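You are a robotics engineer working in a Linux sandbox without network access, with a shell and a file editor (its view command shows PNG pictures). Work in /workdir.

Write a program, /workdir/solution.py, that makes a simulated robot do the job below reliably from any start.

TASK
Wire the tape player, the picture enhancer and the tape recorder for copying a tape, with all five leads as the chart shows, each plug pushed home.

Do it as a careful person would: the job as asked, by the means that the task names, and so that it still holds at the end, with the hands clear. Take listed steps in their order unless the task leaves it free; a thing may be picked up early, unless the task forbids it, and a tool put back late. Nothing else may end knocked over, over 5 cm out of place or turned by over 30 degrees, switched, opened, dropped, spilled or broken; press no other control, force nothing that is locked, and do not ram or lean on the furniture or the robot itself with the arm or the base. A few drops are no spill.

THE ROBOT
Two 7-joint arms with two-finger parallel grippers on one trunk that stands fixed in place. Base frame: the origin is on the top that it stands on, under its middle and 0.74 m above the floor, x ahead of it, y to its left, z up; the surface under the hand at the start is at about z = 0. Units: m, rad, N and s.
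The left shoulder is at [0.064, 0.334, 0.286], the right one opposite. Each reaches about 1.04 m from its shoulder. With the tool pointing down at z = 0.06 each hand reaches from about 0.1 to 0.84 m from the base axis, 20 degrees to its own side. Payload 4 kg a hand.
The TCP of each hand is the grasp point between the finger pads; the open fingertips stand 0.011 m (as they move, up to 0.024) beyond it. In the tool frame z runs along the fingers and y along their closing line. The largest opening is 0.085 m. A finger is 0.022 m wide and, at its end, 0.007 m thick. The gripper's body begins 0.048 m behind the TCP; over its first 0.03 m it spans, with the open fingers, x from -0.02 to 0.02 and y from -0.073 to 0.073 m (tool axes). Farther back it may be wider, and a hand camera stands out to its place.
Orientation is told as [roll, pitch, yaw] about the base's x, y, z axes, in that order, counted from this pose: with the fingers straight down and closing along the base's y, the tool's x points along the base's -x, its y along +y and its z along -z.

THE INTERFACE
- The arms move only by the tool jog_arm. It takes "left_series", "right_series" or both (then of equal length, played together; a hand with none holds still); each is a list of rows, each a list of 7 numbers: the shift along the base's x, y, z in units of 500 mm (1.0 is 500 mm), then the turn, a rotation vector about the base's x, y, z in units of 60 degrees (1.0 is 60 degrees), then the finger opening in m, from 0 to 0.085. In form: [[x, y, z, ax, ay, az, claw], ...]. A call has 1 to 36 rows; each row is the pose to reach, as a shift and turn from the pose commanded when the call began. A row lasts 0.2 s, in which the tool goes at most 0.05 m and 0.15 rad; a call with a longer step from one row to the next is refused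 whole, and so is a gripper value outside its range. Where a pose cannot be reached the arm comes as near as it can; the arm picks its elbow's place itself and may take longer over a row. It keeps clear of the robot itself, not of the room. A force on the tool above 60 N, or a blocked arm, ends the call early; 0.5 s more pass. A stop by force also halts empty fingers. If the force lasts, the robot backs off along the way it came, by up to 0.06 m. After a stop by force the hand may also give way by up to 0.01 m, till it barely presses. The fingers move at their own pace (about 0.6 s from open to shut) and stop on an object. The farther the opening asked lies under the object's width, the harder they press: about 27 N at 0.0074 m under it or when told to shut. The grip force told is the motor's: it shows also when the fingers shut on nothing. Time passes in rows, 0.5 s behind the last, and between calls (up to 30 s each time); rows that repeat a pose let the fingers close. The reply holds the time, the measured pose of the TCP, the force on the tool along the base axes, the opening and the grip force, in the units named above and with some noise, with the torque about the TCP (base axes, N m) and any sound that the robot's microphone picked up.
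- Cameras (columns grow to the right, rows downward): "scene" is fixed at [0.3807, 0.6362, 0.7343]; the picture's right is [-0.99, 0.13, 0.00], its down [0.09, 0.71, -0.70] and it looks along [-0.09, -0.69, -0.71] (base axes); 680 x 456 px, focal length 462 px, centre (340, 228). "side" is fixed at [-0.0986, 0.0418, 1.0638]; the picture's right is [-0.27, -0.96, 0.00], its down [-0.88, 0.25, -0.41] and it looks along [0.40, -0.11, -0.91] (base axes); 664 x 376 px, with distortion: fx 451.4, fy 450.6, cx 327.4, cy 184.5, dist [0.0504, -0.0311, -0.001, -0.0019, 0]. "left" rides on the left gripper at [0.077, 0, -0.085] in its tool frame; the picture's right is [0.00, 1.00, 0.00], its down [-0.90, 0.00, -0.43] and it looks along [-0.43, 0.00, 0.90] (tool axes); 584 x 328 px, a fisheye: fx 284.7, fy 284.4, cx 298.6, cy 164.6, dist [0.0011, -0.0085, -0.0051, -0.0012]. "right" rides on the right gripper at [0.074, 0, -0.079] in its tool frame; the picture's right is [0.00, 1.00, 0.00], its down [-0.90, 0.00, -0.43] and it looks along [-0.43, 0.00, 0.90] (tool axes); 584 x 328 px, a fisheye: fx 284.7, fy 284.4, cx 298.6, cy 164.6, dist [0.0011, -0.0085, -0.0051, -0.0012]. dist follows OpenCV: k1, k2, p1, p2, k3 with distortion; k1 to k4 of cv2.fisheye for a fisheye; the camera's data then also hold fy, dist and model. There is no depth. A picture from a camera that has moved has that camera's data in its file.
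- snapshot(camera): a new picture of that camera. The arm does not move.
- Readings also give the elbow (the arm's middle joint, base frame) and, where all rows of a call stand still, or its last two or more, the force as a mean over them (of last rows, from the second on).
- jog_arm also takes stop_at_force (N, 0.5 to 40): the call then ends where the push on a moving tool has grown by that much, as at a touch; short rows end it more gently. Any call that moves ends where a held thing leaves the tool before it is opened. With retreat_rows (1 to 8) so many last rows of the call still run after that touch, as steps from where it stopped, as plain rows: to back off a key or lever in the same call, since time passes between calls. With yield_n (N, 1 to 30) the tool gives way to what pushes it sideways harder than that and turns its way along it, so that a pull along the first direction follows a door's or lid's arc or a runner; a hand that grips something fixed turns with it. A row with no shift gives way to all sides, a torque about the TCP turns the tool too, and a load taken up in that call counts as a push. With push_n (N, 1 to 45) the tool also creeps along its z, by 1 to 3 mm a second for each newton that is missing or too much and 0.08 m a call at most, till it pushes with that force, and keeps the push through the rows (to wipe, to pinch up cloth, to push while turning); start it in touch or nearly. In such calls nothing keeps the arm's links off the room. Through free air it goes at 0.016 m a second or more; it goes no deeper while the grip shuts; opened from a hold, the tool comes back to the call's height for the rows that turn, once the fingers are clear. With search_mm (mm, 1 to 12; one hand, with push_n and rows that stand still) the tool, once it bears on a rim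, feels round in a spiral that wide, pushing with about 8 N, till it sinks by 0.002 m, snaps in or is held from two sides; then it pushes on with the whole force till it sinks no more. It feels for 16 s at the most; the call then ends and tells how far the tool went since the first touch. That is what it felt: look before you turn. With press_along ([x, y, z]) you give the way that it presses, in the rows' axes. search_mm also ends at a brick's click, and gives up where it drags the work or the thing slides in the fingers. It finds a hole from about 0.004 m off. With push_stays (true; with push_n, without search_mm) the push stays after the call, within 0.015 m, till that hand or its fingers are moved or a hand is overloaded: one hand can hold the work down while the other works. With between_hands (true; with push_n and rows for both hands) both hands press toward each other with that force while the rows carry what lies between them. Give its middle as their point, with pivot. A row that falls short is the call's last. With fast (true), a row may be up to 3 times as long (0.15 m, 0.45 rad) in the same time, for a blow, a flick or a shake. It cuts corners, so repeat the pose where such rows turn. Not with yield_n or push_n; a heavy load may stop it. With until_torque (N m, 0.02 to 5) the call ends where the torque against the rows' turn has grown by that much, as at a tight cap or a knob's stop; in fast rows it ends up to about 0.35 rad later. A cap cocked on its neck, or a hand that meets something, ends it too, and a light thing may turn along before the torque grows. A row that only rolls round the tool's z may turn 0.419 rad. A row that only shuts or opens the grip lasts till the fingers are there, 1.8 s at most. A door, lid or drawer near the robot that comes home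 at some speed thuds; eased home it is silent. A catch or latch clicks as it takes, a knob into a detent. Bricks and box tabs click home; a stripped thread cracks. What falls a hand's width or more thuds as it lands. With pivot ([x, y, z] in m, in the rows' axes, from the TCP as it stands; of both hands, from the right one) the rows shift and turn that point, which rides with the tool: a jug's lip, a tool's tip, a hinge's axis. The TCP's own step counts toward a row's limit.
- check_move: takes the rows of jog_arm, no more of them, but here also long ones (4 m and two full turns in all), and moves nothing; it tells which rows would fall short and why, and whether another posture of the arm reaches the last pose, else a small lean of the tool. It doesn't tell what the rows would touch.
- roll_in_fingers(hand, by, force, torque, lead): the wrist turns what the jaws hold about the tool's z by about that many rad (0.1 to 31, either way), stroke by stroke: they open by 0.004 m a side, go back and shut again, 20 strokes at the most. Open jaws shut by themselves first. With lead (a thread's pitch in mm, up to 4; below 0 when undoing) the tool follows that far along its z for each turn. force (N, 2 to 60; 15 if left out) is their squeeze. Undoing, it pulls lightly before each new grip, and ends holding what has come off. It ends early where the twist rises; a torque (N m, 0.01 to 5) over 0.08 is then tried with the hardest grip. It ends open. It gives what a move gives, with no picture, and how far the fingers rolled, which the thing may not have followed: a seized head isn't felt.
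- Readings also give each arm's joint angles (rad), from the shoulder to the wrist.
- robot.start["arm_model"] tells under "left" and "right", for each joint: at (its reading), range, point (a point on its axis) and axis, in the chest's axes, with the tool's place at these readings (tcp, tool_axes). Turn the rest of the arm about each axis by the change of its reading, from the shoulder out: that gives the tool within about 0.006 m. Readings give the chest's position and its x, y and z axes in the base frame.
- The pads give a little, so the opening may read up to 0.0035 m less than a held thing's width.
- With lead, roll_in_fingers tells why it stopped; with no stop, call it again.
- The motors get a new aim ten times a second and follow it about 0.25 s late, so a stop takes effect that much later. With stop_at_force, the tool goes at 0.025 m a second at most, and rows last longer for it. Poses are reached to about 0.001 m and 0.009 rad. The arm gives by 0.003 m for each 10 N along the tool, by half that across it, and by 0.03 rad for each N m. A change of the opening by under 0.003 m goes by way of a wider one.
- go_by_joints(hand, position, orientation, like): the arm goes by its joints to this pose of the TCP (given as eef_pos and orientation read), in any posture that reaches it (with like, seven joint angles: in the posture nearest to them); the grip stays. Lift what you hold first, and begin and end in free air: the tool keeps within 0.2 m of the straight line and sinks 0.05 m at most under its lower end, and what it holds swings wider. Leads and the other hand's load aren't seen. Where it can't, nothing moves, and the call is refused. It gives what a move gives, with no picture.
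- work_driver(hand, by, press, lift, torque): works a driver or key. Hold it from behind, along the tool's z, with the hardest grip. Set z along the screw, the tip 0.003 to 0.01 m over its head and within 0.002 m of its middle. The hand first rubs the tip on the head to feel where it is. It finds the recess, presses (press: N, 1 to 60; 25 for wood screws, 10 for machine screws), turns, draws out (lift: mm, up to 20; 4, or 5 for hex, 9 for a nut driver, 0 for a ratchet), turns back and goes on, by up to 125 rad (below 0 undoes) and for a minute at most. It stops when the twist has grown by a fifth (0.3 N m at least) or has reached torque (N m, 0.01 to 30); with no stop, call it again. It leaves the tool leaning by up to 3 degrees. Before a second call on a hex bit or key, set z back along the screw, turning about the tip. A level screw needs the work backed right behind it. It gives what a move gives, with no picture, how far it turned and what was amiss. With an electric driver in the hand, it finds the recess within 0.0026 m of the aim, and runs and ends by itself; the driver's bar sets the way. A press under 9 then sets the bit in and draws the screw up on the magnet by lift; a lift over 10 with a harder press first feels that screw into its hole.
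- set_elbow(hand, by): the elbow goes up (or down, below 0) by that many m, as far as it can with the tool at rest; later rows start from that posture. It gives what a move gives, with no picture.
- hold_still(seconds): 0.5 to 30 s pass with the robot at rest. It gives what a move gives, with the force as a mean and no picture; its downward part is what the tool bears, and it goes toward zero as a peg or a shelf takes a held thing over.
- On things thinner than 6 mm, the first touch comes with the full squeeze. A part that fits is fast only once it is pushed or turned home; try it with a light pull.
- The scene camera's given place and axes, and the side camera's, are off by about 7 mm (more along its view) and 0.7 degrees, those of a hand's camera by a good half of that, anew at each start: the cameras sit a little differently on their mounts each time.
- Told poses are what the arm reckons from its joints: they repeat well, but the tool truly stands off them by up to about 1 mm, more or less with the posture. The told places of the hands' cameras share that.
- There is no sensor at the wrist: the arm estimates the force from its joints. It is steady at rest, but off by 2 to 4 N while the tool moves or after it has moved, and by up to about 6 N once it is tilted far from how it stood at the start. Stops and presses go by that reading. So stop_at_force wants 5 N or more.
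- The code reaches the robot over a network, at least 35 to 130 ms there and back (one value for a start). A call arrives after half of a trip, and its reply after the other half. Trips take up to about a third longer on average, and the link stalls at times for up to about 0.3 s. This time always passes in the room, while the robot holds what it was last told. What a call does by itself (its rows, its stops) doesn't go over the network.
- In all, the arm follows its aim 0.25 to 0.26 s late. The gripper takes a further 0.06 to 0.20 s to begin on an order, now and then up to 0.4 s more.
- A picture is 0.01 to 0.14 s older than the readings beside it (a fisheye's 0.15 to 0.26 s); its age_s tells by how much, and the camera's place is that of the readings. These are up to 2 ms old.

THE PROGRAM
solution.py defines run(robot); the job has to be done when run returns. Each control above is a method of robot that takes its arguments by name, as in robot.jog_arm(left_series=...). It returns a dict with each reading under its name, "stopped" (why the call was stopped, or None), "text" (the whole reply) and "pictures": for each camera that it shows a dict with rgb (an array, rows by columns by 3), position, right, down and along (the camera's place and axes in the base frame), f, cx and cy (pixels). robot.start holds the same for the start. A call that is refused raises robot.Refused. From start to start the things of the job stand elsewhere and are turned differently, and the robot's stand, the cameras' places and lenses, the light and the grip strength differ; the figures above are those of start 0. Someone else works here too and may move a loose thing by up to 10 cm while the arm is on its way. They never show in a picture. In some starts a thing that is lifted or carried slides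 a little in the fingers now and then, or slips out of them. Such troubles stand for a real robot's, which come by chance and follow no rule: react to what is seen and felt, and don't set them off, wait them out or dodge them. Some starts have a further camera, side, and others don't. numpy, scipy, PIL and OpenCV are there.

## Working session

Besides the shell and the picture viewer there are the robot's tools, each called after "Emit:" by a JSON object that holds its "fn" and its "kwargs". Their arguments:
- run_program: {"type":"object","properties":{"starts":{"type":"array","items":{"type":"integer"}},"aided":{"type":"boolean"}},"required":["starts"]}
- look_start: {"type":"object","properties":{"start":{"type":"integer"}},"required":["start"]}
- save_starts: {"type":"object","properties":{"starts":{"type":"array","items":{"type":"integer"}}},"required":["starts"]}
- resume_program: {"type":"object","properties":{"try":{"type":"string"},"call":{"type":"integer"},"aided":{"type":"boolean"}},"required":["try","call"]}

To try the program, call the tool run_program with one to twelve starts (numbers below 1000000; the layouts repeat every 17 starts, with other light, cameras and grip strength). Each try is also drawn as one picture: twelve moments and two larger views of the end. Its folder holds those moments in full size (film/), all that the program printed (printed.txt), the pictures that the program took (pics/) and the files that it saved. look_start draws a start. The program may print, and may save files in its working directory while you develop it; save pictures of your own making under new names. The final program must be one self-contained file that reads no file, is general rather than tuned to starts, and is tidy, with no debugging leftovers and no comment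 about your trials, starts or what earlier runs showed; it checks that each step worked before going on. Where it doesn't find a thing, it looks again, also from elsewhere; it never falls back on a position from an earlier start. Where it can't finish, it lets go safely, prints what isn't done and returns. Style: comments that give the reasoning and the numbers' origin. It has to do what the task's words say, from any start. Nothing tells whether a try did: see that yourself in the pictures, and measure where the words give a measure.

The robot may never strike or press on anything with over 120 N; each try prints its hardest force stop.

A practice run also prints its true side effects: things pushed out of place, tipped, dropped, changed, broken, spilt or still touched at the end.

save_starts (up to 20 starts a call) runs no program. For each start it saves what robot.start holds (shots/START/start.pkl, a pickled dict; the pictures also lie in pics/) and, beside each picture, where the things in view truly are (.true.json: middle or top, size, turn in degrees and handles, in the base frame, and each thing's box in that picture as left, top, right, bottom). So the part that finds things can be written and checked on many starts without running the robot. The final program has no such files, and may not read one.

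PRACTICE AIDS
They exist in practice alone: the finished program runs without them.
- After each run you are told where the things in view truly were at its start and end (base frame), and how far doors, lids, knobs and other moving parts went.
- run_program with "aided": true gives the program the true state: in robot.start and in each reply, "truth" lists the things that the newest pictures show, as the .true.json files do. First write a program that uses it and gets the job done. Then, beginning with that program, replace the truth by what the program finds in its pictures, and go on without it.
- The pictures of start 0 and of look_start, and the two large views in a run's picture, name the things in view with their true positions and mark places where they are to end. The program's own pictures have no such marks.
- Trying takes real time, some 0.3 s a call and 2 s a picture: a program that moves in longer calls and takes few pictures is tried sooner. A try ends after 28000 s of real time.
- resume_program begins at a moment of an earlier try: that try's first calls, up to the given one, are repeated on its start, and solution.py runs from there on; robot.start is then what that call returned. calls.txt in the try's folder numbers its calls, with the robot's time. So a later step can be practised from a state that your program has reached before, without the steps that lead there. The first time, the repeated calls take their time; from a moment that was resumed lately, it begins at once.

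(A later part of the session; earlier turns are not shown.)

View /workdir/runs/049_start515/film.png

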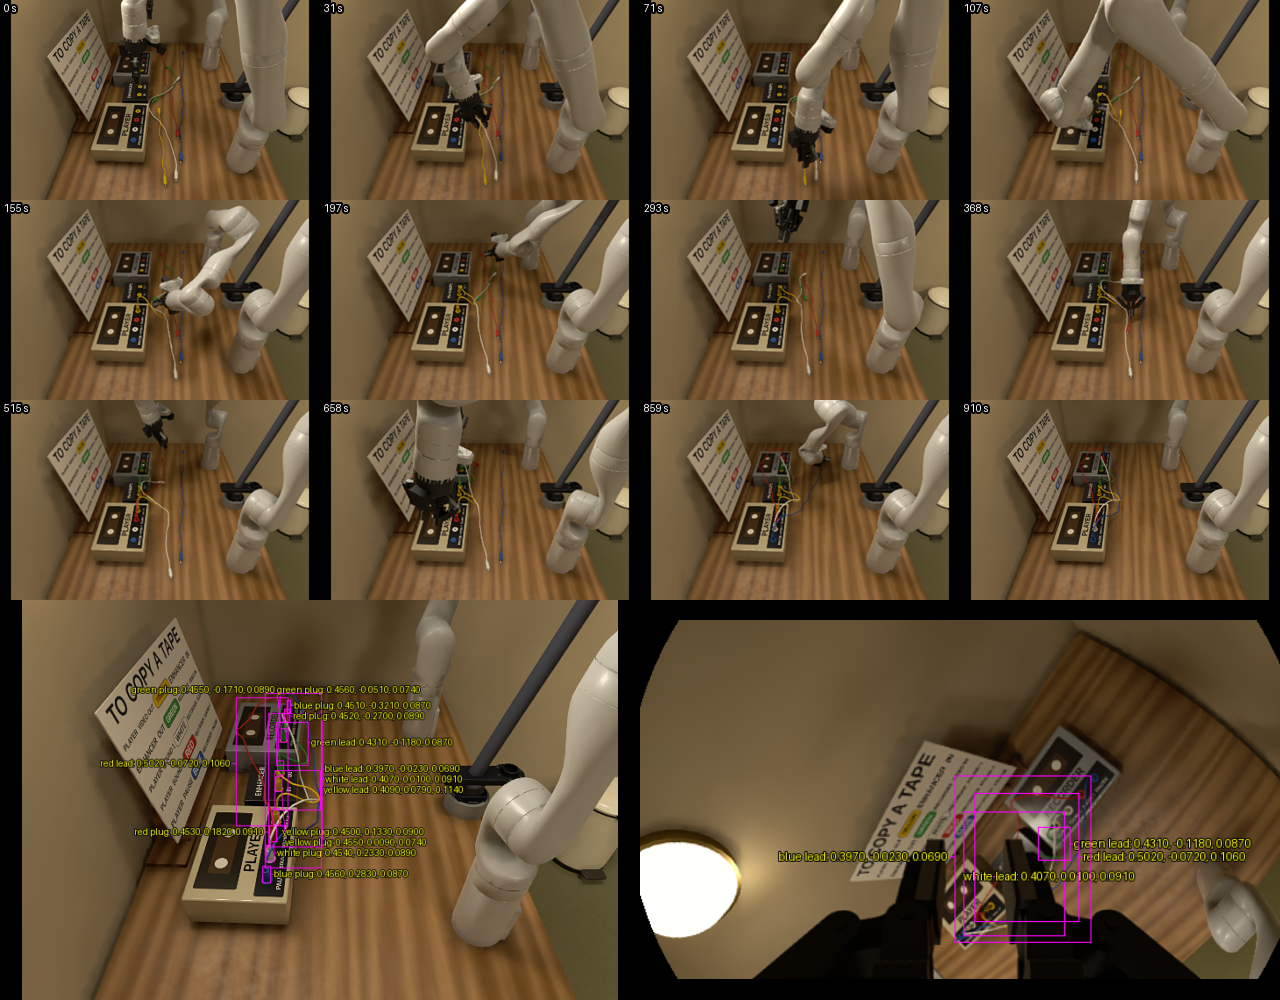

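```bash
cd /workdir && ls runs/049_start515 runs/049_start515/film && ls runs/049_start515/pics | wc -l && cat runs/049_start515/printed.txt && cat src/80_job.py
```

```text
runs/049_start515:
calls.txt
film
film.png
pics
printed.txt
solution.py

runs/049_start515/film:
00_0s.png
01_31s.png
02_71s.png
03_107s.png
04_155s.png
05_197s.png
06_293s.png
07_368s.png
08_515s.png
09_658s.png
10_859s.png
11_910s.png
160
Setback: the fingers came down on something.
Setback: the fingers are 2.3 mm apart, which is no proper hold.
All ten plugs are home.


# ---------------------------------------------------------------------------------------------
# The job
# ---------------------------------------------------------------------------------------------

# From the middle of the row outward: so no finished lead hangs over a socket that is still
# empty, and the hand, which ends up on the outer side, meets no standing plug.
ORDER = [("player", "VIDEO OUT"), ("enhancer", "IN"),
         ("recorder", "VIDEO IN"), ("enhancer", "OUT"),
         ("player", "SOUND 2"), ("recorder", "SOUND 1"),
         ("player", "SOUND 1"), ("recorder", "SOUND 2"),
         ("player", "PAUSE"), ("recorder", "PAUSE")]
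# Where the hands go when glare hides a device's rings (the right one mirrored): high up and
# close before the shoulders, which is free air however the room lies.
LOOKOUTS = [(0.33, 0.26, 0.36), (0.30, 0.15, 0.40), (0.38, 0.36, 0.32)]
# Where to look for a plug, the likeliest first: so far ahead of the enhancer's middle, and so
# far aside toward the socket's end of the lead. One picture covers about 0.5 by 0.3 m well.
SEARCH = [(-0.17, 0.2), (-0.17, -0.2), (-0.1, 0.42), (-0.1, -0.42), (0, 0.12), (0, -0.12),
          (-0.3, 0.1), (-0.3, 0.5), (-0.3, -0.5), (0.03, 0.4), (0.03, -0.4)]
MOST_TRIES = 14        # for each socket
MOST_DEVICE_MOVES = 8
MOST_KNOCKS = 3        # an arm that keeps running into things has the room wrong
MOST_TIME = 5000       # s; a try at a socket takes about a minute
TUG = 11               # N; a free lead pulls with under 1 N, but the reading drifts by up to 6
SHUT = 0.0008          # a gap under this holds nothing: a 4 mm cable, less what the pads give


class Job:
    def __init__(self, robot):
        self.body, self.room = Body(robot), None
        self.first_places, self.left_at = {}, {}          # of the devices
        self.device_moves = 0
        self.sighted = {colour: [] for colour in CHART}   # free plugs, roughly, as last seen
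        self.missed = np.zeros(3)                         # where a plug last seemed to be gone
        self.tries, self.setbacks = dict.fromkeys(ORDER, 0), dict.fromkeys(ORDER, 0)
        # Sockets that need attention, because their plug ...
        self.caught = []        # ... may have its cable under a device
        self.hemmed = set()     # ... could not be got at
        self.unsure = set()     # ... may or may not stand in them
        self.loose = []         # ... may have popped, the likeliest first
        self.strained = set()   # ... was tugged at: it creeps up by 4 mm before it pops

    # Looking

    def find_devices(self):
        body, views = self.body, list(self.body.first_views)
        for hand in HANDS:
            body.grip(hand, READY_GAP)
        for lookout in (*LOOKOUTS, None):
            devices = {name: fit_device(name, [r for v in views for r in find_rings(v, size[2])])
                       for name, (size, _) in DEVICES.items()}
            if all(devices.values()):
                break
            if lookout is None:
                raise Setback("not all three devices were found")
            for hand, side in zip(HANDS, (1, -1)):
                goal = pose(np.multiply(lookout, [1, side, 1]), FINGERS_DOWN)
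                body.jog(hand, steps_through([body.tool(hand), goal, goal], 0.03))
                views.append(body.view(hand))
        self.room = body.room = Room(devices, [flat(arm.points[0]) for arm in body.arms.values()])
        body.tracker = Tracker(body.cameras, devices)
        for view in views:
            body.tracker.learn(view)

    def note_plugs(self, view, colours):
        for colour in colours:
            for plug in spot_plugs(view, colour, self.room):
                same = [p for p in self.sighted[colour] if norm(p.centre - plug.centre) < 0.03]
                self.forget(plug, 0.03)
                self.sighted[colour].append(max(same + [plug], key=lambda p: p.match))

    def forget(self, plug, within=0.05):
        self.sighted[plug.colour] = [p for p in self.sighted[plug.colour]
                                     if norm(p.centre - plug.centre) > within]

    def survey(self, ahead, aside, colours):
        """Looks down on a part of the table, counted from the middle of the enhancer."""
        target = self.room.devices["enhancer"].frame[:3, 3] + [ahead, aside, 0]
        eyes = [np.array([x, target[1] - share * aside, z])
                for share in (0, 0.2) for z in (0.38, 0.44)
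                for x in np.clip(target[0] + np.array([-0.04, 0.04]), 0.22, 0.4)]
        view = self.body.look_at("left" if aside > 0 else "right", target, eyes, (EX, -EX))
        if view:
            self.note_plugs(view, colours)

    def close_view(self, guess, sides):
        """A picture of the plug from as near as can be, and from about one of two angles
        (degrees) round its axis; or None."""
        along, target = level(heading(guess.axis)), guess.point(0.03)
        others = (sides[0] + 12, sides[1] - 12, sides[0] - 15, sides[1] + 15)
        for distances, hand, angles in itertools.product(
                ((0.2, 0.25, 0.3), (0.35, 0.4)), hands_for(target + 0.15 * along), (sides, others)):
            for distance in distances:
                eyes = [target + distance * unit(turn(angle * along) @ EZ + slant * along)
                        for angle in np.radians(angles) for slant in (-0.3, 0, 0.3)]
                eyes = [eye for eye in eyes if self.room.in_sight(eye, guess.centre)]
                view = self.body.look_at(hand, target, eyes)
                if view:
                    return view
        return None

    def close_views(self, guess):
        """Two pictures from either side of the plug: a cable shows its height only across it."""
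        first = self.close_view(guess, (-20, 20))
        if first is None:
            return []
        sight, across = first.eye - guess.point(0.03), np.cross(level(heading(guess.axis)), EZ)
        side = np.degrees(np.arctan2(sight @ across, sight[2]))
        second = self.close_view(guess, (side - 40, side + 40))
        return [first, second] if second else [first]

    def find_plug(self, socket):
        """A free plug of the socket's lead, measured from close by, with the pictures. If both
        are free it takes the one at the socket's end of the lead."""
        colour, free = LEAD_OF[socket], 2 - (PARTNER[socket] in self.room.seated)
        here, there = self.room.socket(socket)[1], self.room.socket(PARTNER[socket])[1]
        side, checked = np.sign(here - there), []
        parts = [(ahead, aside * side) for ahead, aside in SEARCH]

        def credit(plug):
            return plug.match - 0.15 * sum(norm(plug.centre - place) < 0.04 for place in checked)

        def fitness(plug):
            aside = np.clip(plug.centre[1] - (here + there) / 2, -0.3, 0.3)
            return side * (0.03 * plug.axis[1] + 0.3 * aside)

        for _ in range(25):
            # The more of the table has been searched, the poorer a guess is worth a close look.
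            early = len(parts) > 7
            least = 0.42 if early else LEAST_MATCH if parts else 0.6 * LEAST_MATCH
            likely = [p for p in self.sighted[colour] if credit(p) > least]
            guess = max(likely, default=None, key=lambda p: min(credit(p), 0.5) + fitness(p))
            if guess is None or (early and len(likely) < free and fitness(guess) < 0):
                if not parts:
                    break
                self.survey(*parts.pop(0), [colour])
                continue
            self.forget(guess)
            checked.append(guess.centre)
            views = self.close_views(guess)
            plug = locate_plug(views, colour, guess.centre, self.room) if len(views) == 2 else None
            if plug is None:
                for view in views:
                    self.note_plugs(view, [colour])
                continue
            self.forget(plug)
            self.sighted[colour].append(replace(plug, match=0.8))
            seen_across = abs(plug.axis @ unit(views[0].eye - views[1].eye)) < 0.75
            if seen_across and norm(plug.centre - guess.centre) < 0.08:
                return settled(plug, self.room), views
        raise Setback(f"no free {colour} plug was found")

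    def study(self, socket):
        """A planner for the socket's plug, from new pictures."""
        plug, views = self.find_plug(socket)
        whim = min(0.3 * max(self.setbacks[socket], self.tries[socket] - 1), 1.5)
        return Planner(self.body, plug, trace_cable(views, plug.colour, plug.tail, self.room),
                       Ground(views, plug, self.room), whim)

    def follow_cable(self, colour, cable):
        """The cable traced on as far as it can be seen, and the last pictures of it."""
        body, views = self.body, []
        while len(cable) * CABLE_STEP < CABLE_LENGTH[colour]:
            target, views = cable[-1] + 0.04 * unit(cable[-1] - cable[-2]), []
            near, far = hands_for(target)
            for slant in ((-0.5, 0), (0, 0.4), (0, -0.4)):
                eyes = [target + distance * unit([slant[0] + nearer, slant[1], 1])
                        for distance in (0.24, 0.3, 0.36) for nearer in (0, -0.2)]
                views.append(body.look_at(near, target, eyes) or body.look_at(far, target, eyes))
            views = [view for view in views if view]
            if len(views) < 2:
                raise Setback(f"the {colour} cable is out of sight")
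            more = trace_cable(views, colour, cable[-2:], self.room)
            cable = np.r_[cable, more[1:]]
            if len(more) * CABLE_STEP < 0.15:   # it ended within these pictures
                break
        return cable[:int(CABLE_LENGTH[colour] / CABLE_STEP)], views

    def look_down(self, sockets):
        """Pictures of the sockets from up to three sides, one at a time."""
        for slant in ((-0.3, 0), (-0.1, 0.35), (-0.6, -0.3)):
            target = np.mean([self.room.socket(socket) for socket in sockets], 0)
            near, far = hands_for(target)
            eyes = [target + distance * unit([*slant, 1]) for distance in (0.26, 0.3, 0.34)]
            view = (self.body.look_at(near, target, eyes, (EX, -EX))
                    or self.body.look_at(far, target, eyes))
            if view:
                yield view

    def measure(self, guess):
        """Finds a device anew that may have moved."""
        self.body.tracker.reset(guess)
        for _ in self.look_down([(guess.name, label) for label in guess.sockets]):
            if self.body.tracker.sure_of(guess.name):
                self.left_at[guess.name] = self.room.devices[guess.name]
                return
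        raise Setback(f"the {guess.name} is not where it was thought to be")

    def review(self):
        """Looks at the unsure sockets of one device. Where no hole shows, a plug stands."""
        room, name = self.room, min(self.unsure)[0]
        covered = [socket for socket in self.unsure if socket[0] == name]
        self.unsure -= set(covered)
        for view in self.look_down(covered):
            for socket in [s for s in covered if seen_empty(view, room.socket(s))]:
                covered.remove(socket)
                if socket in room.seated:
                    del room.seated[socket]
                    self.strained |= {PARTNER[socket]} & set(room.seated)
            if not covered or (self.all_snapped() and set(covered) <= set(room.seated)):
                return
        for socket in set(covered) - set(room.seated):
            self.note_standing(socket)

    def note_standing(self, socket):
        self.room.seated[socket] = self.room.front(socket)
        self.loose.insert(0, socket)

    def all_snapped(self):
        return self.body.snaps - self.body.pops >= len(self.room.seated)

    # Handling leads

    def get_ready(self, carry):
        """Brings the hand aloft over the lead, in a posture that lasts through the carry."""
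        body, hand = self.body, carry.hand

        def hindered():
            return body.rehearse(hand, body.joints(hand)[None], [carry.path])[0] < -0.003

        body.shunned.append((hand, carry.posture))   # unless all goes well
        if body.rehearse(hand, carry.posture[None], [carry.path])[0] < 0.003:
            body.make_way(hand)
        body.reach(hand, carry.posture)
        if hindered():
            body.park(OTHER[hand])
        if hindered():
            body.go_by_joints(hand, body.route(hand, [carry.posture]))
        if hindered():
            raise Setback(f"the {hand} arm has no room for the carry")
        body.shunned.clear()

    def take(self, carry, plug):
        body, hand, grasp = self.body, carry.hand, carry.grasp
        body.opening[hand] = grasp.gap
        body.lower(hand, *carry.way_in[:2])
        if grasp.station < BARREL_LENGTH and self.has_gone(plug, body.view(hand)):
            raise Setback("the plug is not where it was measured")
        # A cable is so thin that the fingertips have to graze what it lies on.
        deeper = 0.001 * (grasp.station > BARREL_LENGTH)
        body.feel(hand, shifted(grasp.tool, -deeper * grasp.frame[:3, 2]))
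        body.grip(hand, 0.0)
        self.check_hold(carry)

    def has_gone(self, plug, view):
        """Whether the plug was moved while the arm was on its way. If it was missed at this same
        place before, and yet was found there again, it is only in the hand's shadow."""
        if not view.shows(plug.centre) or self.room.hides(view.eye, plug.tail).any():
            return False
        again = refine_plug([view], plug, lying=True)
        if again.match > LEAST_MATCH / 2 and norm(again.centre - plug.centre) < 0.008:
            return False
        before, self.missed = self.missed, plug.centre
        return norm(plug.centre - before) > 0.004

    def check_hold(self, carry):
        gap = self.body.gap(carry.hand)
        # On the 13 mm barrel, or else on the cable or the sleeve; the pads give a little.
        least, most = (0.0112, 0.015) if carry.grasp.station < BARREL_LENGTH else (SHUT, 0.014)
        if not least < gap < most:
            raise Setback(f"the fingers are {1000 * gap:.1f} mm apart, which is no proper hold")

    def push_home(self, carry, socket):
        """Pushes the held plug in until it snaps: straight, then feeling round, then harder."""
        body, hand = self.body, carry.hand
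        body.view(hand)   # the rings, from close by, set the socket's place right
        shift = self.room.socket(socket) + GRIP_STATION * EZ - carry.end[:3, 3]
        if norm(shift) > 0.01:
            raise Setback("the device has moved")
< truncated lines 307-322 >
...0, -1], push_n=18)

    def let_go(self, carry):
        body, hand = self.body, carry.hand
        body.grip(hand, READY_GAP)
        body.jog(hand, steps_through([body.tool(hand), *carry.way_out[1:]], 0.015))
        body.rise(hand)   # a lead that is now done stands higher than it did

    def carry_out(self, carry, plug, socket=None):
        """Makes the carry: into the socket, or else onto its resting place. After a mishap it
        lays the lead back where it was."""
        body, hand, seated = self.body, carry.hand, self.room.seated
        self.get_ready(carry)
        try:
            self.take(carry, plug)
            for part in (carry.way[:1], carry.way[1:]):
                stopped = body.move(hand, *part, step=0.02, stop_at_force=TUG)
                self.check_hold(carry)
                if stopped:
                    self.caught += [end for end in CHART[plug.colour] if end not in seated]
                    self.strained |= set(CHART[plug.colour]) & set(seated)
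                    raise Setback("the lead is caught")
            if socket:
                self.unsure.add(socket)
                self.push_home(carry, socket)
                self.unsure.remove(socket)
                seated[socket] = -carry.end[:3, 2]
            else:
                body.move(hand, carry.way_out[0], step=0.004, stop_at_force=7)
        except Setback as setback:
            if isinstance(setback, Refusal):
                body.shunned.append((hand, carry.posture))
            if body.gap(hand) < SHUT:
                self.forget(plug)
            self.lay_back(carry)
            raise
        self.forget(plug)
        self.let_go(carry)

    def lay_back(self, carry):
        """Goes back along the carry with what the fingers hold, lets go and rises."""
        body, hand = self.body, carry.hand
        if body.opening[hand] == 0 and body.gap(hand) > SHUT:
            here, way = body.tool(hand), [carry.grasp.tool, *carry.way, carry.way_out[0]]
            leg = np.argmin([segment_distance(here[:3, 3], a[:3, 3], b[:3, 3])
                             for a, b in zip(way, way[1:])])
            body.jog(hand, steps_through([here, *way[leg:0:-1]], 0.015))
            for _ in range(2):   # the first stop may be only a taut lead going slack
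                body.jog(hand, steps_through([body.tool(hand), way[0]], 0.005), stop_at_force=7)
        body.grip(hand, max(READY_GAP, carry.grasp.gap))
        body.jog(hand, steps_through([body.tool(hand), body.aloft(body.tool(hand))], 0.02))

    def press(self, socket):
        """Takes hold of a plug that stands in its socket, and pushes it home."""
        if socket not in self.room.seated:
            return
        body, lean = self.body, self.room.seated.pop(socket)   # it is no obstacle to this hold
        carry = Planner(body).pressing(socket)
        self.room.seated[socket] = lean
        if carry is None:
            raise Setback(f"no way to press the {LEAD_OF[socket]} plug")
        self.get_ready(carry)
        try:
            body.lower(carry.hand, *carry.way_in[:2])
            body.feel(carry.hand, carry.way_in[2])
            body.grip(carry.hand, 0.0)
            if body.gap(carry.hand) < BARREL_RADIUS:   # something else covered the hole
                del self.room.seated[socket]
            self.check_hold(carry)
            self.bear_down(carry.hand)
        finally:
            self.let_go(carry)

    def swing_out(self, socket):
        """Swings the socket's lead round its other, seated plug and out onto the table; tells
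        whether it did."""
        self.hemmed.discard(socket)
        other = PARTNER[socket]
        if other not in self.room.seated:
            return False
        seated = Plug(LEAD_OF[other], self.room.socket(other) + BARREL_LENGTH / 2 * EZ, -EZ)
        cable, views = self.follow_cable(seated.colour, seated.tail)
        axis = unit(cable[-1] - cable[-2])
        free = Plug(seated.colour, cable[-1] + (PLUG_LENGTH - BARREL_LENGTH / 2) * axis, axis)
        planner = Planner(self.body, free, cable[::-1], Ground(views, free, self.room), whim=0.5)
        carry = planner.swinging(other)
        if carry:
            self.carry_out(carry, free)
            self.sighted[free.colour] = []
        return carry is not None

    # Handling devices

    def unpin(self, socket):
        """Lifts a device off the cable of this socket's plug, if one stands on it."""
        planner, colour = self.study(socket), LEAD_OF[socket]
        if not planner.pinned():
            so_far = np.r_[planner.plug.tail[:1], planner.cable]
            planner.cable, _ = self.follow_cable(colour, so_far)
        if planner.pinned():
            self.measure(planner.pinned()[0])
        pinned = planner.pinned()
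        # The enhancer is light enough to tip up under a shove.
        if pinned and (pinned[0].name != "enhancer" and self.heave(*pinned) or self.shove(*pinned)):
            self.caught.insert(0, socket)
        elif len(planner.cable) * CABLE_STEP > 0.9 * CABLE_LENGTH[colour]:
            self.caught = [s for s in self.caught if s != PARTNER[socket]]   # all of it was seen

    def make_room(self, plug):
        """Shoves a device back that stands too close to the plug; tells whether it did."""
        balls = np.c_[plug.point([0, 0.02, 0.04]), [0.045] * 3]   # what a skewed hand needs
        return plug.centre[2] < 0.035 and any(
            self.shove(device, balls) for device in self.room.devices.values()
            if device.distance(plug.centre) < 0.04)

    def put_back(self, device):
        """A cable has dragged the device along, which may have strained the plugs as well."""
        seated, away = set(self.room.seated), device.place - self.first_places[device.name]
        self.left_at[device.name] = device
        for socket in seated & {(device.name, label) for label in device.sockets}:
            self.strained |= seated & {socket, PARTNER[socket]}
        if norm(away[:2]) > 0.035 or abs(away[2]) > 0.33:   # two thirds of what is allowed
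            self.shove(device, np.empty((0, 4)))

    def shove(self, device, balls):
        """Shoves the device back, off the balls; tells whether there was a way to do so."""
        goal = place_behind(self.room, device, self.first_places[device.name], balls, heaved=False)
        if goal is None or self.device_moves >= MOST_DEVICE_MOVES:
            return False
        body, move = self.body, goal.place - device.place
        offset = shove_offset(device, norm(move[:2]), move[2])
        spot = device.size * [-0.5, 0, 1] + [0, offset, -0.028]
        start, end = outward(device.frame, spot), outward(goal.frame, spot)
        # The fingers rub upward, which takes the weight off the front feet.
        carry = Planner(body).shoving(device, start, end - start + 0.014 * EZ)
        if carry is None:
            return False
        self.device_moves += 1
        self.get_ready(carry)
        hand = carry.hand
        try:
            body.grip(hand, 0.0)
            body.lower(hand, *carry.way_in[:2])
            body.feel(hand, carry.way_in[2])
            for _ in range(2):   # the second makes up for what the arm gave in the first
                path = steps_through([body.tool(hand), *carry.way], 0.005)
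                body.jog(hand, path, stop_at_force=35)
        finally:
            body.jog(hand, steps_through([body.tool(hand), *carry.way_in[1::-1]], 0.015))
            body.grip(hand, READY_GAP)
        self.measure(goal)
        return True

    def heave(self, device, balls):
        """Lifts the device back, off the balls; tells whether there was a way to do so."""
        goal = place_behind(self.room, device, self.first_places[device.name], balls, heaved=True)
        if goal is None:
            return False
        body, motion = self.body, goal.frame @ np.linalg.inv(device.frame)
        holds = clasp(body, device, motion)
        if holds is None:
            return False
        self.device_moves += 1
        near, far = hands_for(device.place)
        body.make_way(far)
        for hand in (far, near):
            route = body.route(hand, [holds[hand][1]])
            if route is None:
                raise Setback(f"no clear way for the {hand} arm")
            body.go_by_joints(hand, route)
        try:
            for hand, (way, _) in holds.items():
                body.grip(hand, 0.0)
                body.lower(hand, *way[:2])
                body.feel(hand, way[2])
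            body.heave(motion)
        finally:
            for hand, (way, _) in holds.items():
                beside = shifted(body.tool(hand), (way[1] - way[2])[:3, 3])
                body.jog(hand, [beside] * 2 + steps_through([beside, body.aloft(beside)], 0.015))
                body.grip(hand, READY_GAP)
        self.measure(goal)
        return True

    # What to do next

    def advance(self, socket):
        """Seats a plug in the socket, or moves it to where that can be done next time."""
        if socket in self.hemmed and self.swing_out(socket):
            return
        self.hemmed.add(socket)   # unless all goes well
        planner = self.study(socket)
        plug = planner.plug
        for end in CHART[plug.colour]:
            if norm(plug.point(0) - self.room.socket(end)) < 0.012 and plug.axis[2] < -0.95:
                self.note_standing(end)
                return
        seating = planner.seating(socket)
        # A short cable may spring its plug back from wherever it is laid near by.
        laid_twice = (self.tries[socket] - self.setbacks[socket]) % 3 == 2
        if not seating and laid_twice and plug.colour in SHORT_LEADS and self.swing_out(socket):
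            return
        # Every fourth try lays the plug elsewhere, in case its place is what makes it fail.
        shifting = planner.shifting(socket) if not seating or self.tries[socket] % 4 == 0 else None
        carry = shifting or seating
        # A hold that is much askew or far along the cable is less sure than a shove.
        if not seating and (not shifting or shifting.cost > 2.6) and self.make_room(plug):
            self.hemmed.discard(socket)
            return
        if carry is None:
            self.body.shunned.clear()
            raise Setback(f"no way to take the {plug.colour} plug where it lies")
        if self.setbacks[socket] % 4:
            self.hemmed.discard(socket)
        self.carry_out(carry, plug, None if shifting else socket)
        self.hemmed.discard(socket)
        for other in self.sighted[plug.colour]:
            other.centre = other.towed(carry.end[:3, 3], arched=not shifting)
        if shifting:
            centre = outward(carry.end, (carry.grasp.station - BARREL_LENGTH / 2) * EX)
            self.sighted[plug.colour].append(Plug(plug.colour, centre, carry.end[:3, 0], 1.0))

    def hems_mate(self, socket):
        """Whether beginning a long lead at this socket would tow its other plug up to a device."""
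        room, colour = self.room, LEAD_OF[socket]
        if colour in SHORT_LEADS or PARTNER[socket] in room.seated:
            return False
        moves = [(plug.centre, plug.towed(room.socket(socket)))
                 for plug in self.sighted[colour] if plug.match > 0.35]
        return any(norm(end - start) > 0.03 and device.distance(end) < 0.04
                   for start, end in moves for device in room.devices.values())

    def next_socket(self, left):
        """A socket that gives trouble waits, as other moves may free its lead. So does one whose
        lead is better begun at the other end, and with it those further out on its device."""
        later = [s for s in left if self.hems_mate(s) and not self.hems_mate(PARTNER[s])]

        def rank(socket):
            waits = any(s[0] == socket[0] and ORDER.index(s) <= ORDER.index(socket) for s in later)
            return ORDER.index(socket) + 0.4 * self.setbacks[socket] + 3.5 * waits

        return min(left, key=rank)

    def look_around(self):
        self.find_devices()
        for ahead, aside in ((-0.12, -0.42), (-0.17, -0.15), (-0.12, 0.42), (-0.17, 0.15)):
            self.survey(ahead, aside, CHART)
        devices, sighted = self.room.devices, self.sighted
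        self.first_places = {name: device.place for name, device in devices.items()}
        self.left_at = dict(devices)
        self.caught = [socket for socket in ORDER if any(
            runs_into(plug, devices[socket[0]]) for plug in sighted[LEAD_OF[socket]])]
        self.caught += [socket for socket in ORDER if socket not in self.caught and any(
            stands_between(sighted[LEAD_OF[socket]], device) for device in devices.values())]

    def work(self):
        body, devices, seated = self.body, self.room.devices, self.room.seated
        pops, finished = body.pops, False
        while body.knocks < MOST_KNOCKS:
            left = [s for s in ORDER if s not in seated and self.tries[s] < MOST_TRIES
                    and body.reading["time"] < MOST_TIME]
            # After a pop, and once at the end, all plugs are checked.
            if body.pops > pops or not (left or finished):
                self.unsure |= set(seated)
                self.loose = list(seated)[::-1]
            pops, finished = body.pops, not left
            # A lead is pressed when it is done, before later ones hang in the hand's way.
            strained = [s for s in self.strained if PARTNER[s] in seated or not left]
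            dragged = [d for d in devices.values() if d.apart(self.left_at[d.name]) > 0.012]
            try:
                if self.unsure:
                    self.review()
                elif dragged:
                    self.put_back(dragged[0])
                elif self.loose and not self.all_snapped():
                    self.press(self.loose.pop(0))
                elif strained:
                    self.strained.remove(min(strained))
                    self.press(min(strained))
                elif self.caught and self.device_moves < MOST_DEVICE_MOVES - 2:
                    self.unpin(self.caught.pop(0))
                elif left:
                    socket = self.next_socket(left)
                    self.tries[socket] += 1
                    self.setbacks[socket] += 1   # unless all goes well
                    self.advance(socket)
                    self.setbacks[socket] -= 1
                else:
                    return
            except Setback as setback:
                print(f"Setback: {setback}.")


def run(robot):
    job = Job(robot)
    try:
        job.look_around()
        job.work()
        for hand in HANDS:
            job.body.make_way(hand)
    except Setback as setback:
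        print(f"Stopped: {setback}.")
    undone = [socket for socket in ORDER if job.room is None or socket not in job.room.seated]
    for device, label in undone:
        print(f"Not done: the {LEAD_OF[device, label]} lead is not in the {device}'s {label}.")
    if not undone:
        print("All ten plugs are home.")
```

```bash
cd /workdir && sed -n 300,330p src/80_job.py; head -5 runs/049_start515/calls.txt | cut -c1-400; grep -n "push_n" runs/049_start515/calls.txt | cut -c1-260; cat exp/dev.py; cat exp/lim.py
```

```text
        body.grip(hand, READY_GAP)
        body.jog(hand, steps_through([body.tool(hand), *carry.way_out[1:]], 0.015))
        body.rise(hand)   # a lead that is now done stands higher than it did

    def carry_out(self, carry, plug, socket=None):
        """Makes the carry: into the socket, or else onto its resting place. After a mishap it
        lays the lead back where it was."""
        body, hand, seated = self.body, carry.hand, self.room.seated
        self.get_ready(carry)
        try:
            self.take(carry, plug)
            for part in (carry.way[:1], carry.way[1:]):
                stopped = body.move(hand, *part, step=0.02, stop_at_force=TUG)
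                self.check_hold(carry)
                if stopped:
                    self.caught += [end for end in CHART[plug.colour] if end not in seated]
                    self.strained |= set(CHART[plug.colour]) & set(seated)
                    raise Setback("the lead is caught")
            if socket:
                self.unsure.add(socket)
                self.push_home(carry, socket)
                self.unsure.remove(socket)
                seated[socket] = -carry.end[:3, 2]
            else:
                body.move(hand, carry.way_out[0], step=0.004, stop_at_force=7)
        except Setback as setback:
            if isinstance(setback, Refusal):
                body.shunned.append((hand, carry.posture))
            if body.gap(hand) < SHUT:
                self.forget(plug)
            self.lay_back(carry)
1 1.4 s jog_arm
2 3.0 s jog_arm
3 5.6 s jog_arm
4 6.4 s jog_arm
5 6.5 s snapshot


# ======================= development harness (not part of the program) =======================
import pickle, time, traceback, builtins
np.set_printoptions(precision=4,suppress=True,linewidth=170)
LOG=None; SPY=None
def print(*a):
    builtins.print(*a,file=LOG,flush=True)
class Spy:
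    def __init__(s,robot):
        s.r=robot; s.Refused=robot.Refused; s.start=dict(robot.start); s.n=0; s.last=s.start; s.f=open('log.pkl','wb'); s.verbose=False; s.tag=''; s.truth=[]; s.t0=time.time()
        pickle.dump(('start',0,{},s.start),s.f)
    def note(s,kind,**kw): pickle.dump(('note',s.n,kind,kw),s.f); s.f.flush()
    def __getattr__(s,name):
        def call(**kw):
            if time.time()-s.t0>LIMIT: raise TimeoutError()
            try: r=getattr(s.r,name)(**kw)
            except s.Refused: print(' REFUSED',name,{k:np.round(v,3) if isinstance(v,list) else v for k,v in kw.items()} if name!='jog_arm' else '',s.last['left_joint angles'],s.last['right_joint angles']); raise
            s.n+=1
            if name=='snapshot':
                r['tag']=s.tag; s.truth=r.get('truth',[]); r['seated']=dict(s.job.room.seated) if s.job.room else {}
            elif name!='check_move':
                s.last=r
                h=kw.get('hand') or ('left' if 'left_series' in kw else 'right')
                extra=[l for l in r['text'].split('\n') if not any(k in l for k in ('chest','allow a turn','time:','left_','right_','so far'))]
                extra=[re.sub(r'stopped in row (\d+) .*the force on the tool changed by as much as was asked.*',r'TOUCH r\1',l) for l in extra]
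                print('   ' if extra else '      ','#%d %.1f'%(s.n,r['time']),s.tag,name[:3],h,r[h+'_eef_pos'],'F',r.get(h+'_mean force',r[h+'_wrist_force']),'gap',r[h+'_finger_gap'],*extra)
            pickle.dump((name,s.n,kw,r if name=='snapshot' else {k:v for k,v in r.items() if k!='pictures'}),s.f); s.f.flush()
            return r
        return call
def desc(c): return 'none' if c is None else '%s roll %d lean %d skew %d rev %d st %.3f side %d to %s cost %.2f'%(c.hand,round(np.degrees(c.grasp.kind[1])),round(np.degrees(c.grasp.kind[2])),round(np.degrees(c.grasp.kind[3])),c.grasp.kind[4],c.grasp.station,round(np.degrees(heading(c.end[:3,2]+c.end[:3,0]))),c.end[:3,3].round(3),c.cost)
def hook(cls,name,before=None,after=None):
    old=getattr(cls,name)
    def new(self,*a,**k):
        tag=SPY.tag; SPY.tag=name
        try:
            if before: before(self,*a,**k)
            r=old(self,*a,**k)
            if after: after(self,r,*a,**k)
            return r
        finally: SPY.tag=tag
    setattr(cls,name,new)
def found(job,r,socket):
    p=r[0]; T=[t for t in SPY.truth if t['name']==p.colour+' plug']; t=min(T,key=lambda t:norm(t['centre']-p.centre),default=None)
    print(' PLUG #%d'%SPY.n,p.centre,'head %d tilt %d match %.2f'%(np.degrees(heading(p.axis)),np.degrees(np.arcsin(p.axis[2])),p.match),*(['err',((p.centre-t['centre'])*1000).round(1),'yaw',t['yaw'],'tilt',t.get('tilt')] if t else []))
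    SPY.note('plug',socket=socket,plug=vars(p),seated=dict(job.room.seated),tries=job.tries[socket])
for n in ('survey','close_views','review','get_ready','take','push_home','lay_back'): hook(Job,n)
hook(Job,'close_views',lambda j,g:(print('  guess #%d'%SPY.n,g.colour,g.centre,'head %d match %.2f'%(np.degrees(heading(g.axis)),g.match)),SPY.note('guess',plug=dict(vars(g)))))
hook(Job,'find_plug',None,found)
hook(Job,'advance',lambda j,s:print('== #%d t%.0f'%(SPY.n,SPY.last['time']),LEAD_OF[s],s,j.tries[s]))
hook(Job,'carry_out',lambda j,c,p,s=None:print(' SEAT' if s else ' SHIFT',desc(c)))
hook(Job,'review',lambda j:print(' REVIEW #%d'%SPY.n,min(j.unsure)[0]),lambda j,r:print('  seated',len(j.room.seated),'snaps',j.body.snaps,'pops',j.body.pops))
hook(Job,'unpin',lambda j,s:print(' UNPIN #%d'%SPY.n,s))
for n in ('heave','shove'): hook(Job,n,lambda j,d,g,n=n:print(' %s #%d'%(n.upper(),SPY.n),d.name,d.place,getattr(place_behind(j.room,d,j.first_places[d.name],g,n=='heave'),'place',None)),lambda j,r,d,g:print('  now',r,j.room.devices[d.name].place))
hook(Job,'put_back',lambda j,d:print(' DRAGGED #%d'%SPY.n,d.name,j.left_at[d.name].place,d.place))
hook(Planner,'shoving',None,lambda p,c,d,s,u:print('  shoving',s,u,c and (c.hand,np.degrees(c.grasp.kind),c.cost)))
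hook(Job,'follow_cable',None,lambda j,r,c,s:(print('  cable',len(s),len(r[0]),r[0][-1]),SPY.note('cable',cable=r[0],seated=dict(j.room.seated))))
hook(Job,'swing_out',lambda j,s:print(' FOLLOW #%d'%SPY.n,s))
hook(Job,'press',lambda j,s:print(' PRESS #%d'%SPY.n,s))
hook(Job,'look_around',lambda j:setattr(SPY,'job',j))
real_run=run
def run(robot):
    global LOG,SPY
    LOG=open('log.txt','w'); SPY=Spy(robot)
    try: real_run(SPY)
    except Exception: print(traceback.format_exc()); builtins.print(traceback.format_exc().strip().split('\n')[-1])
    builtins.print('seated',len(SPY.job.room.seated),'tries',list(SPY.job.tries.values()),'wall %.0f'%(time.time()-SPY.t0))
LIMIT=3600
```

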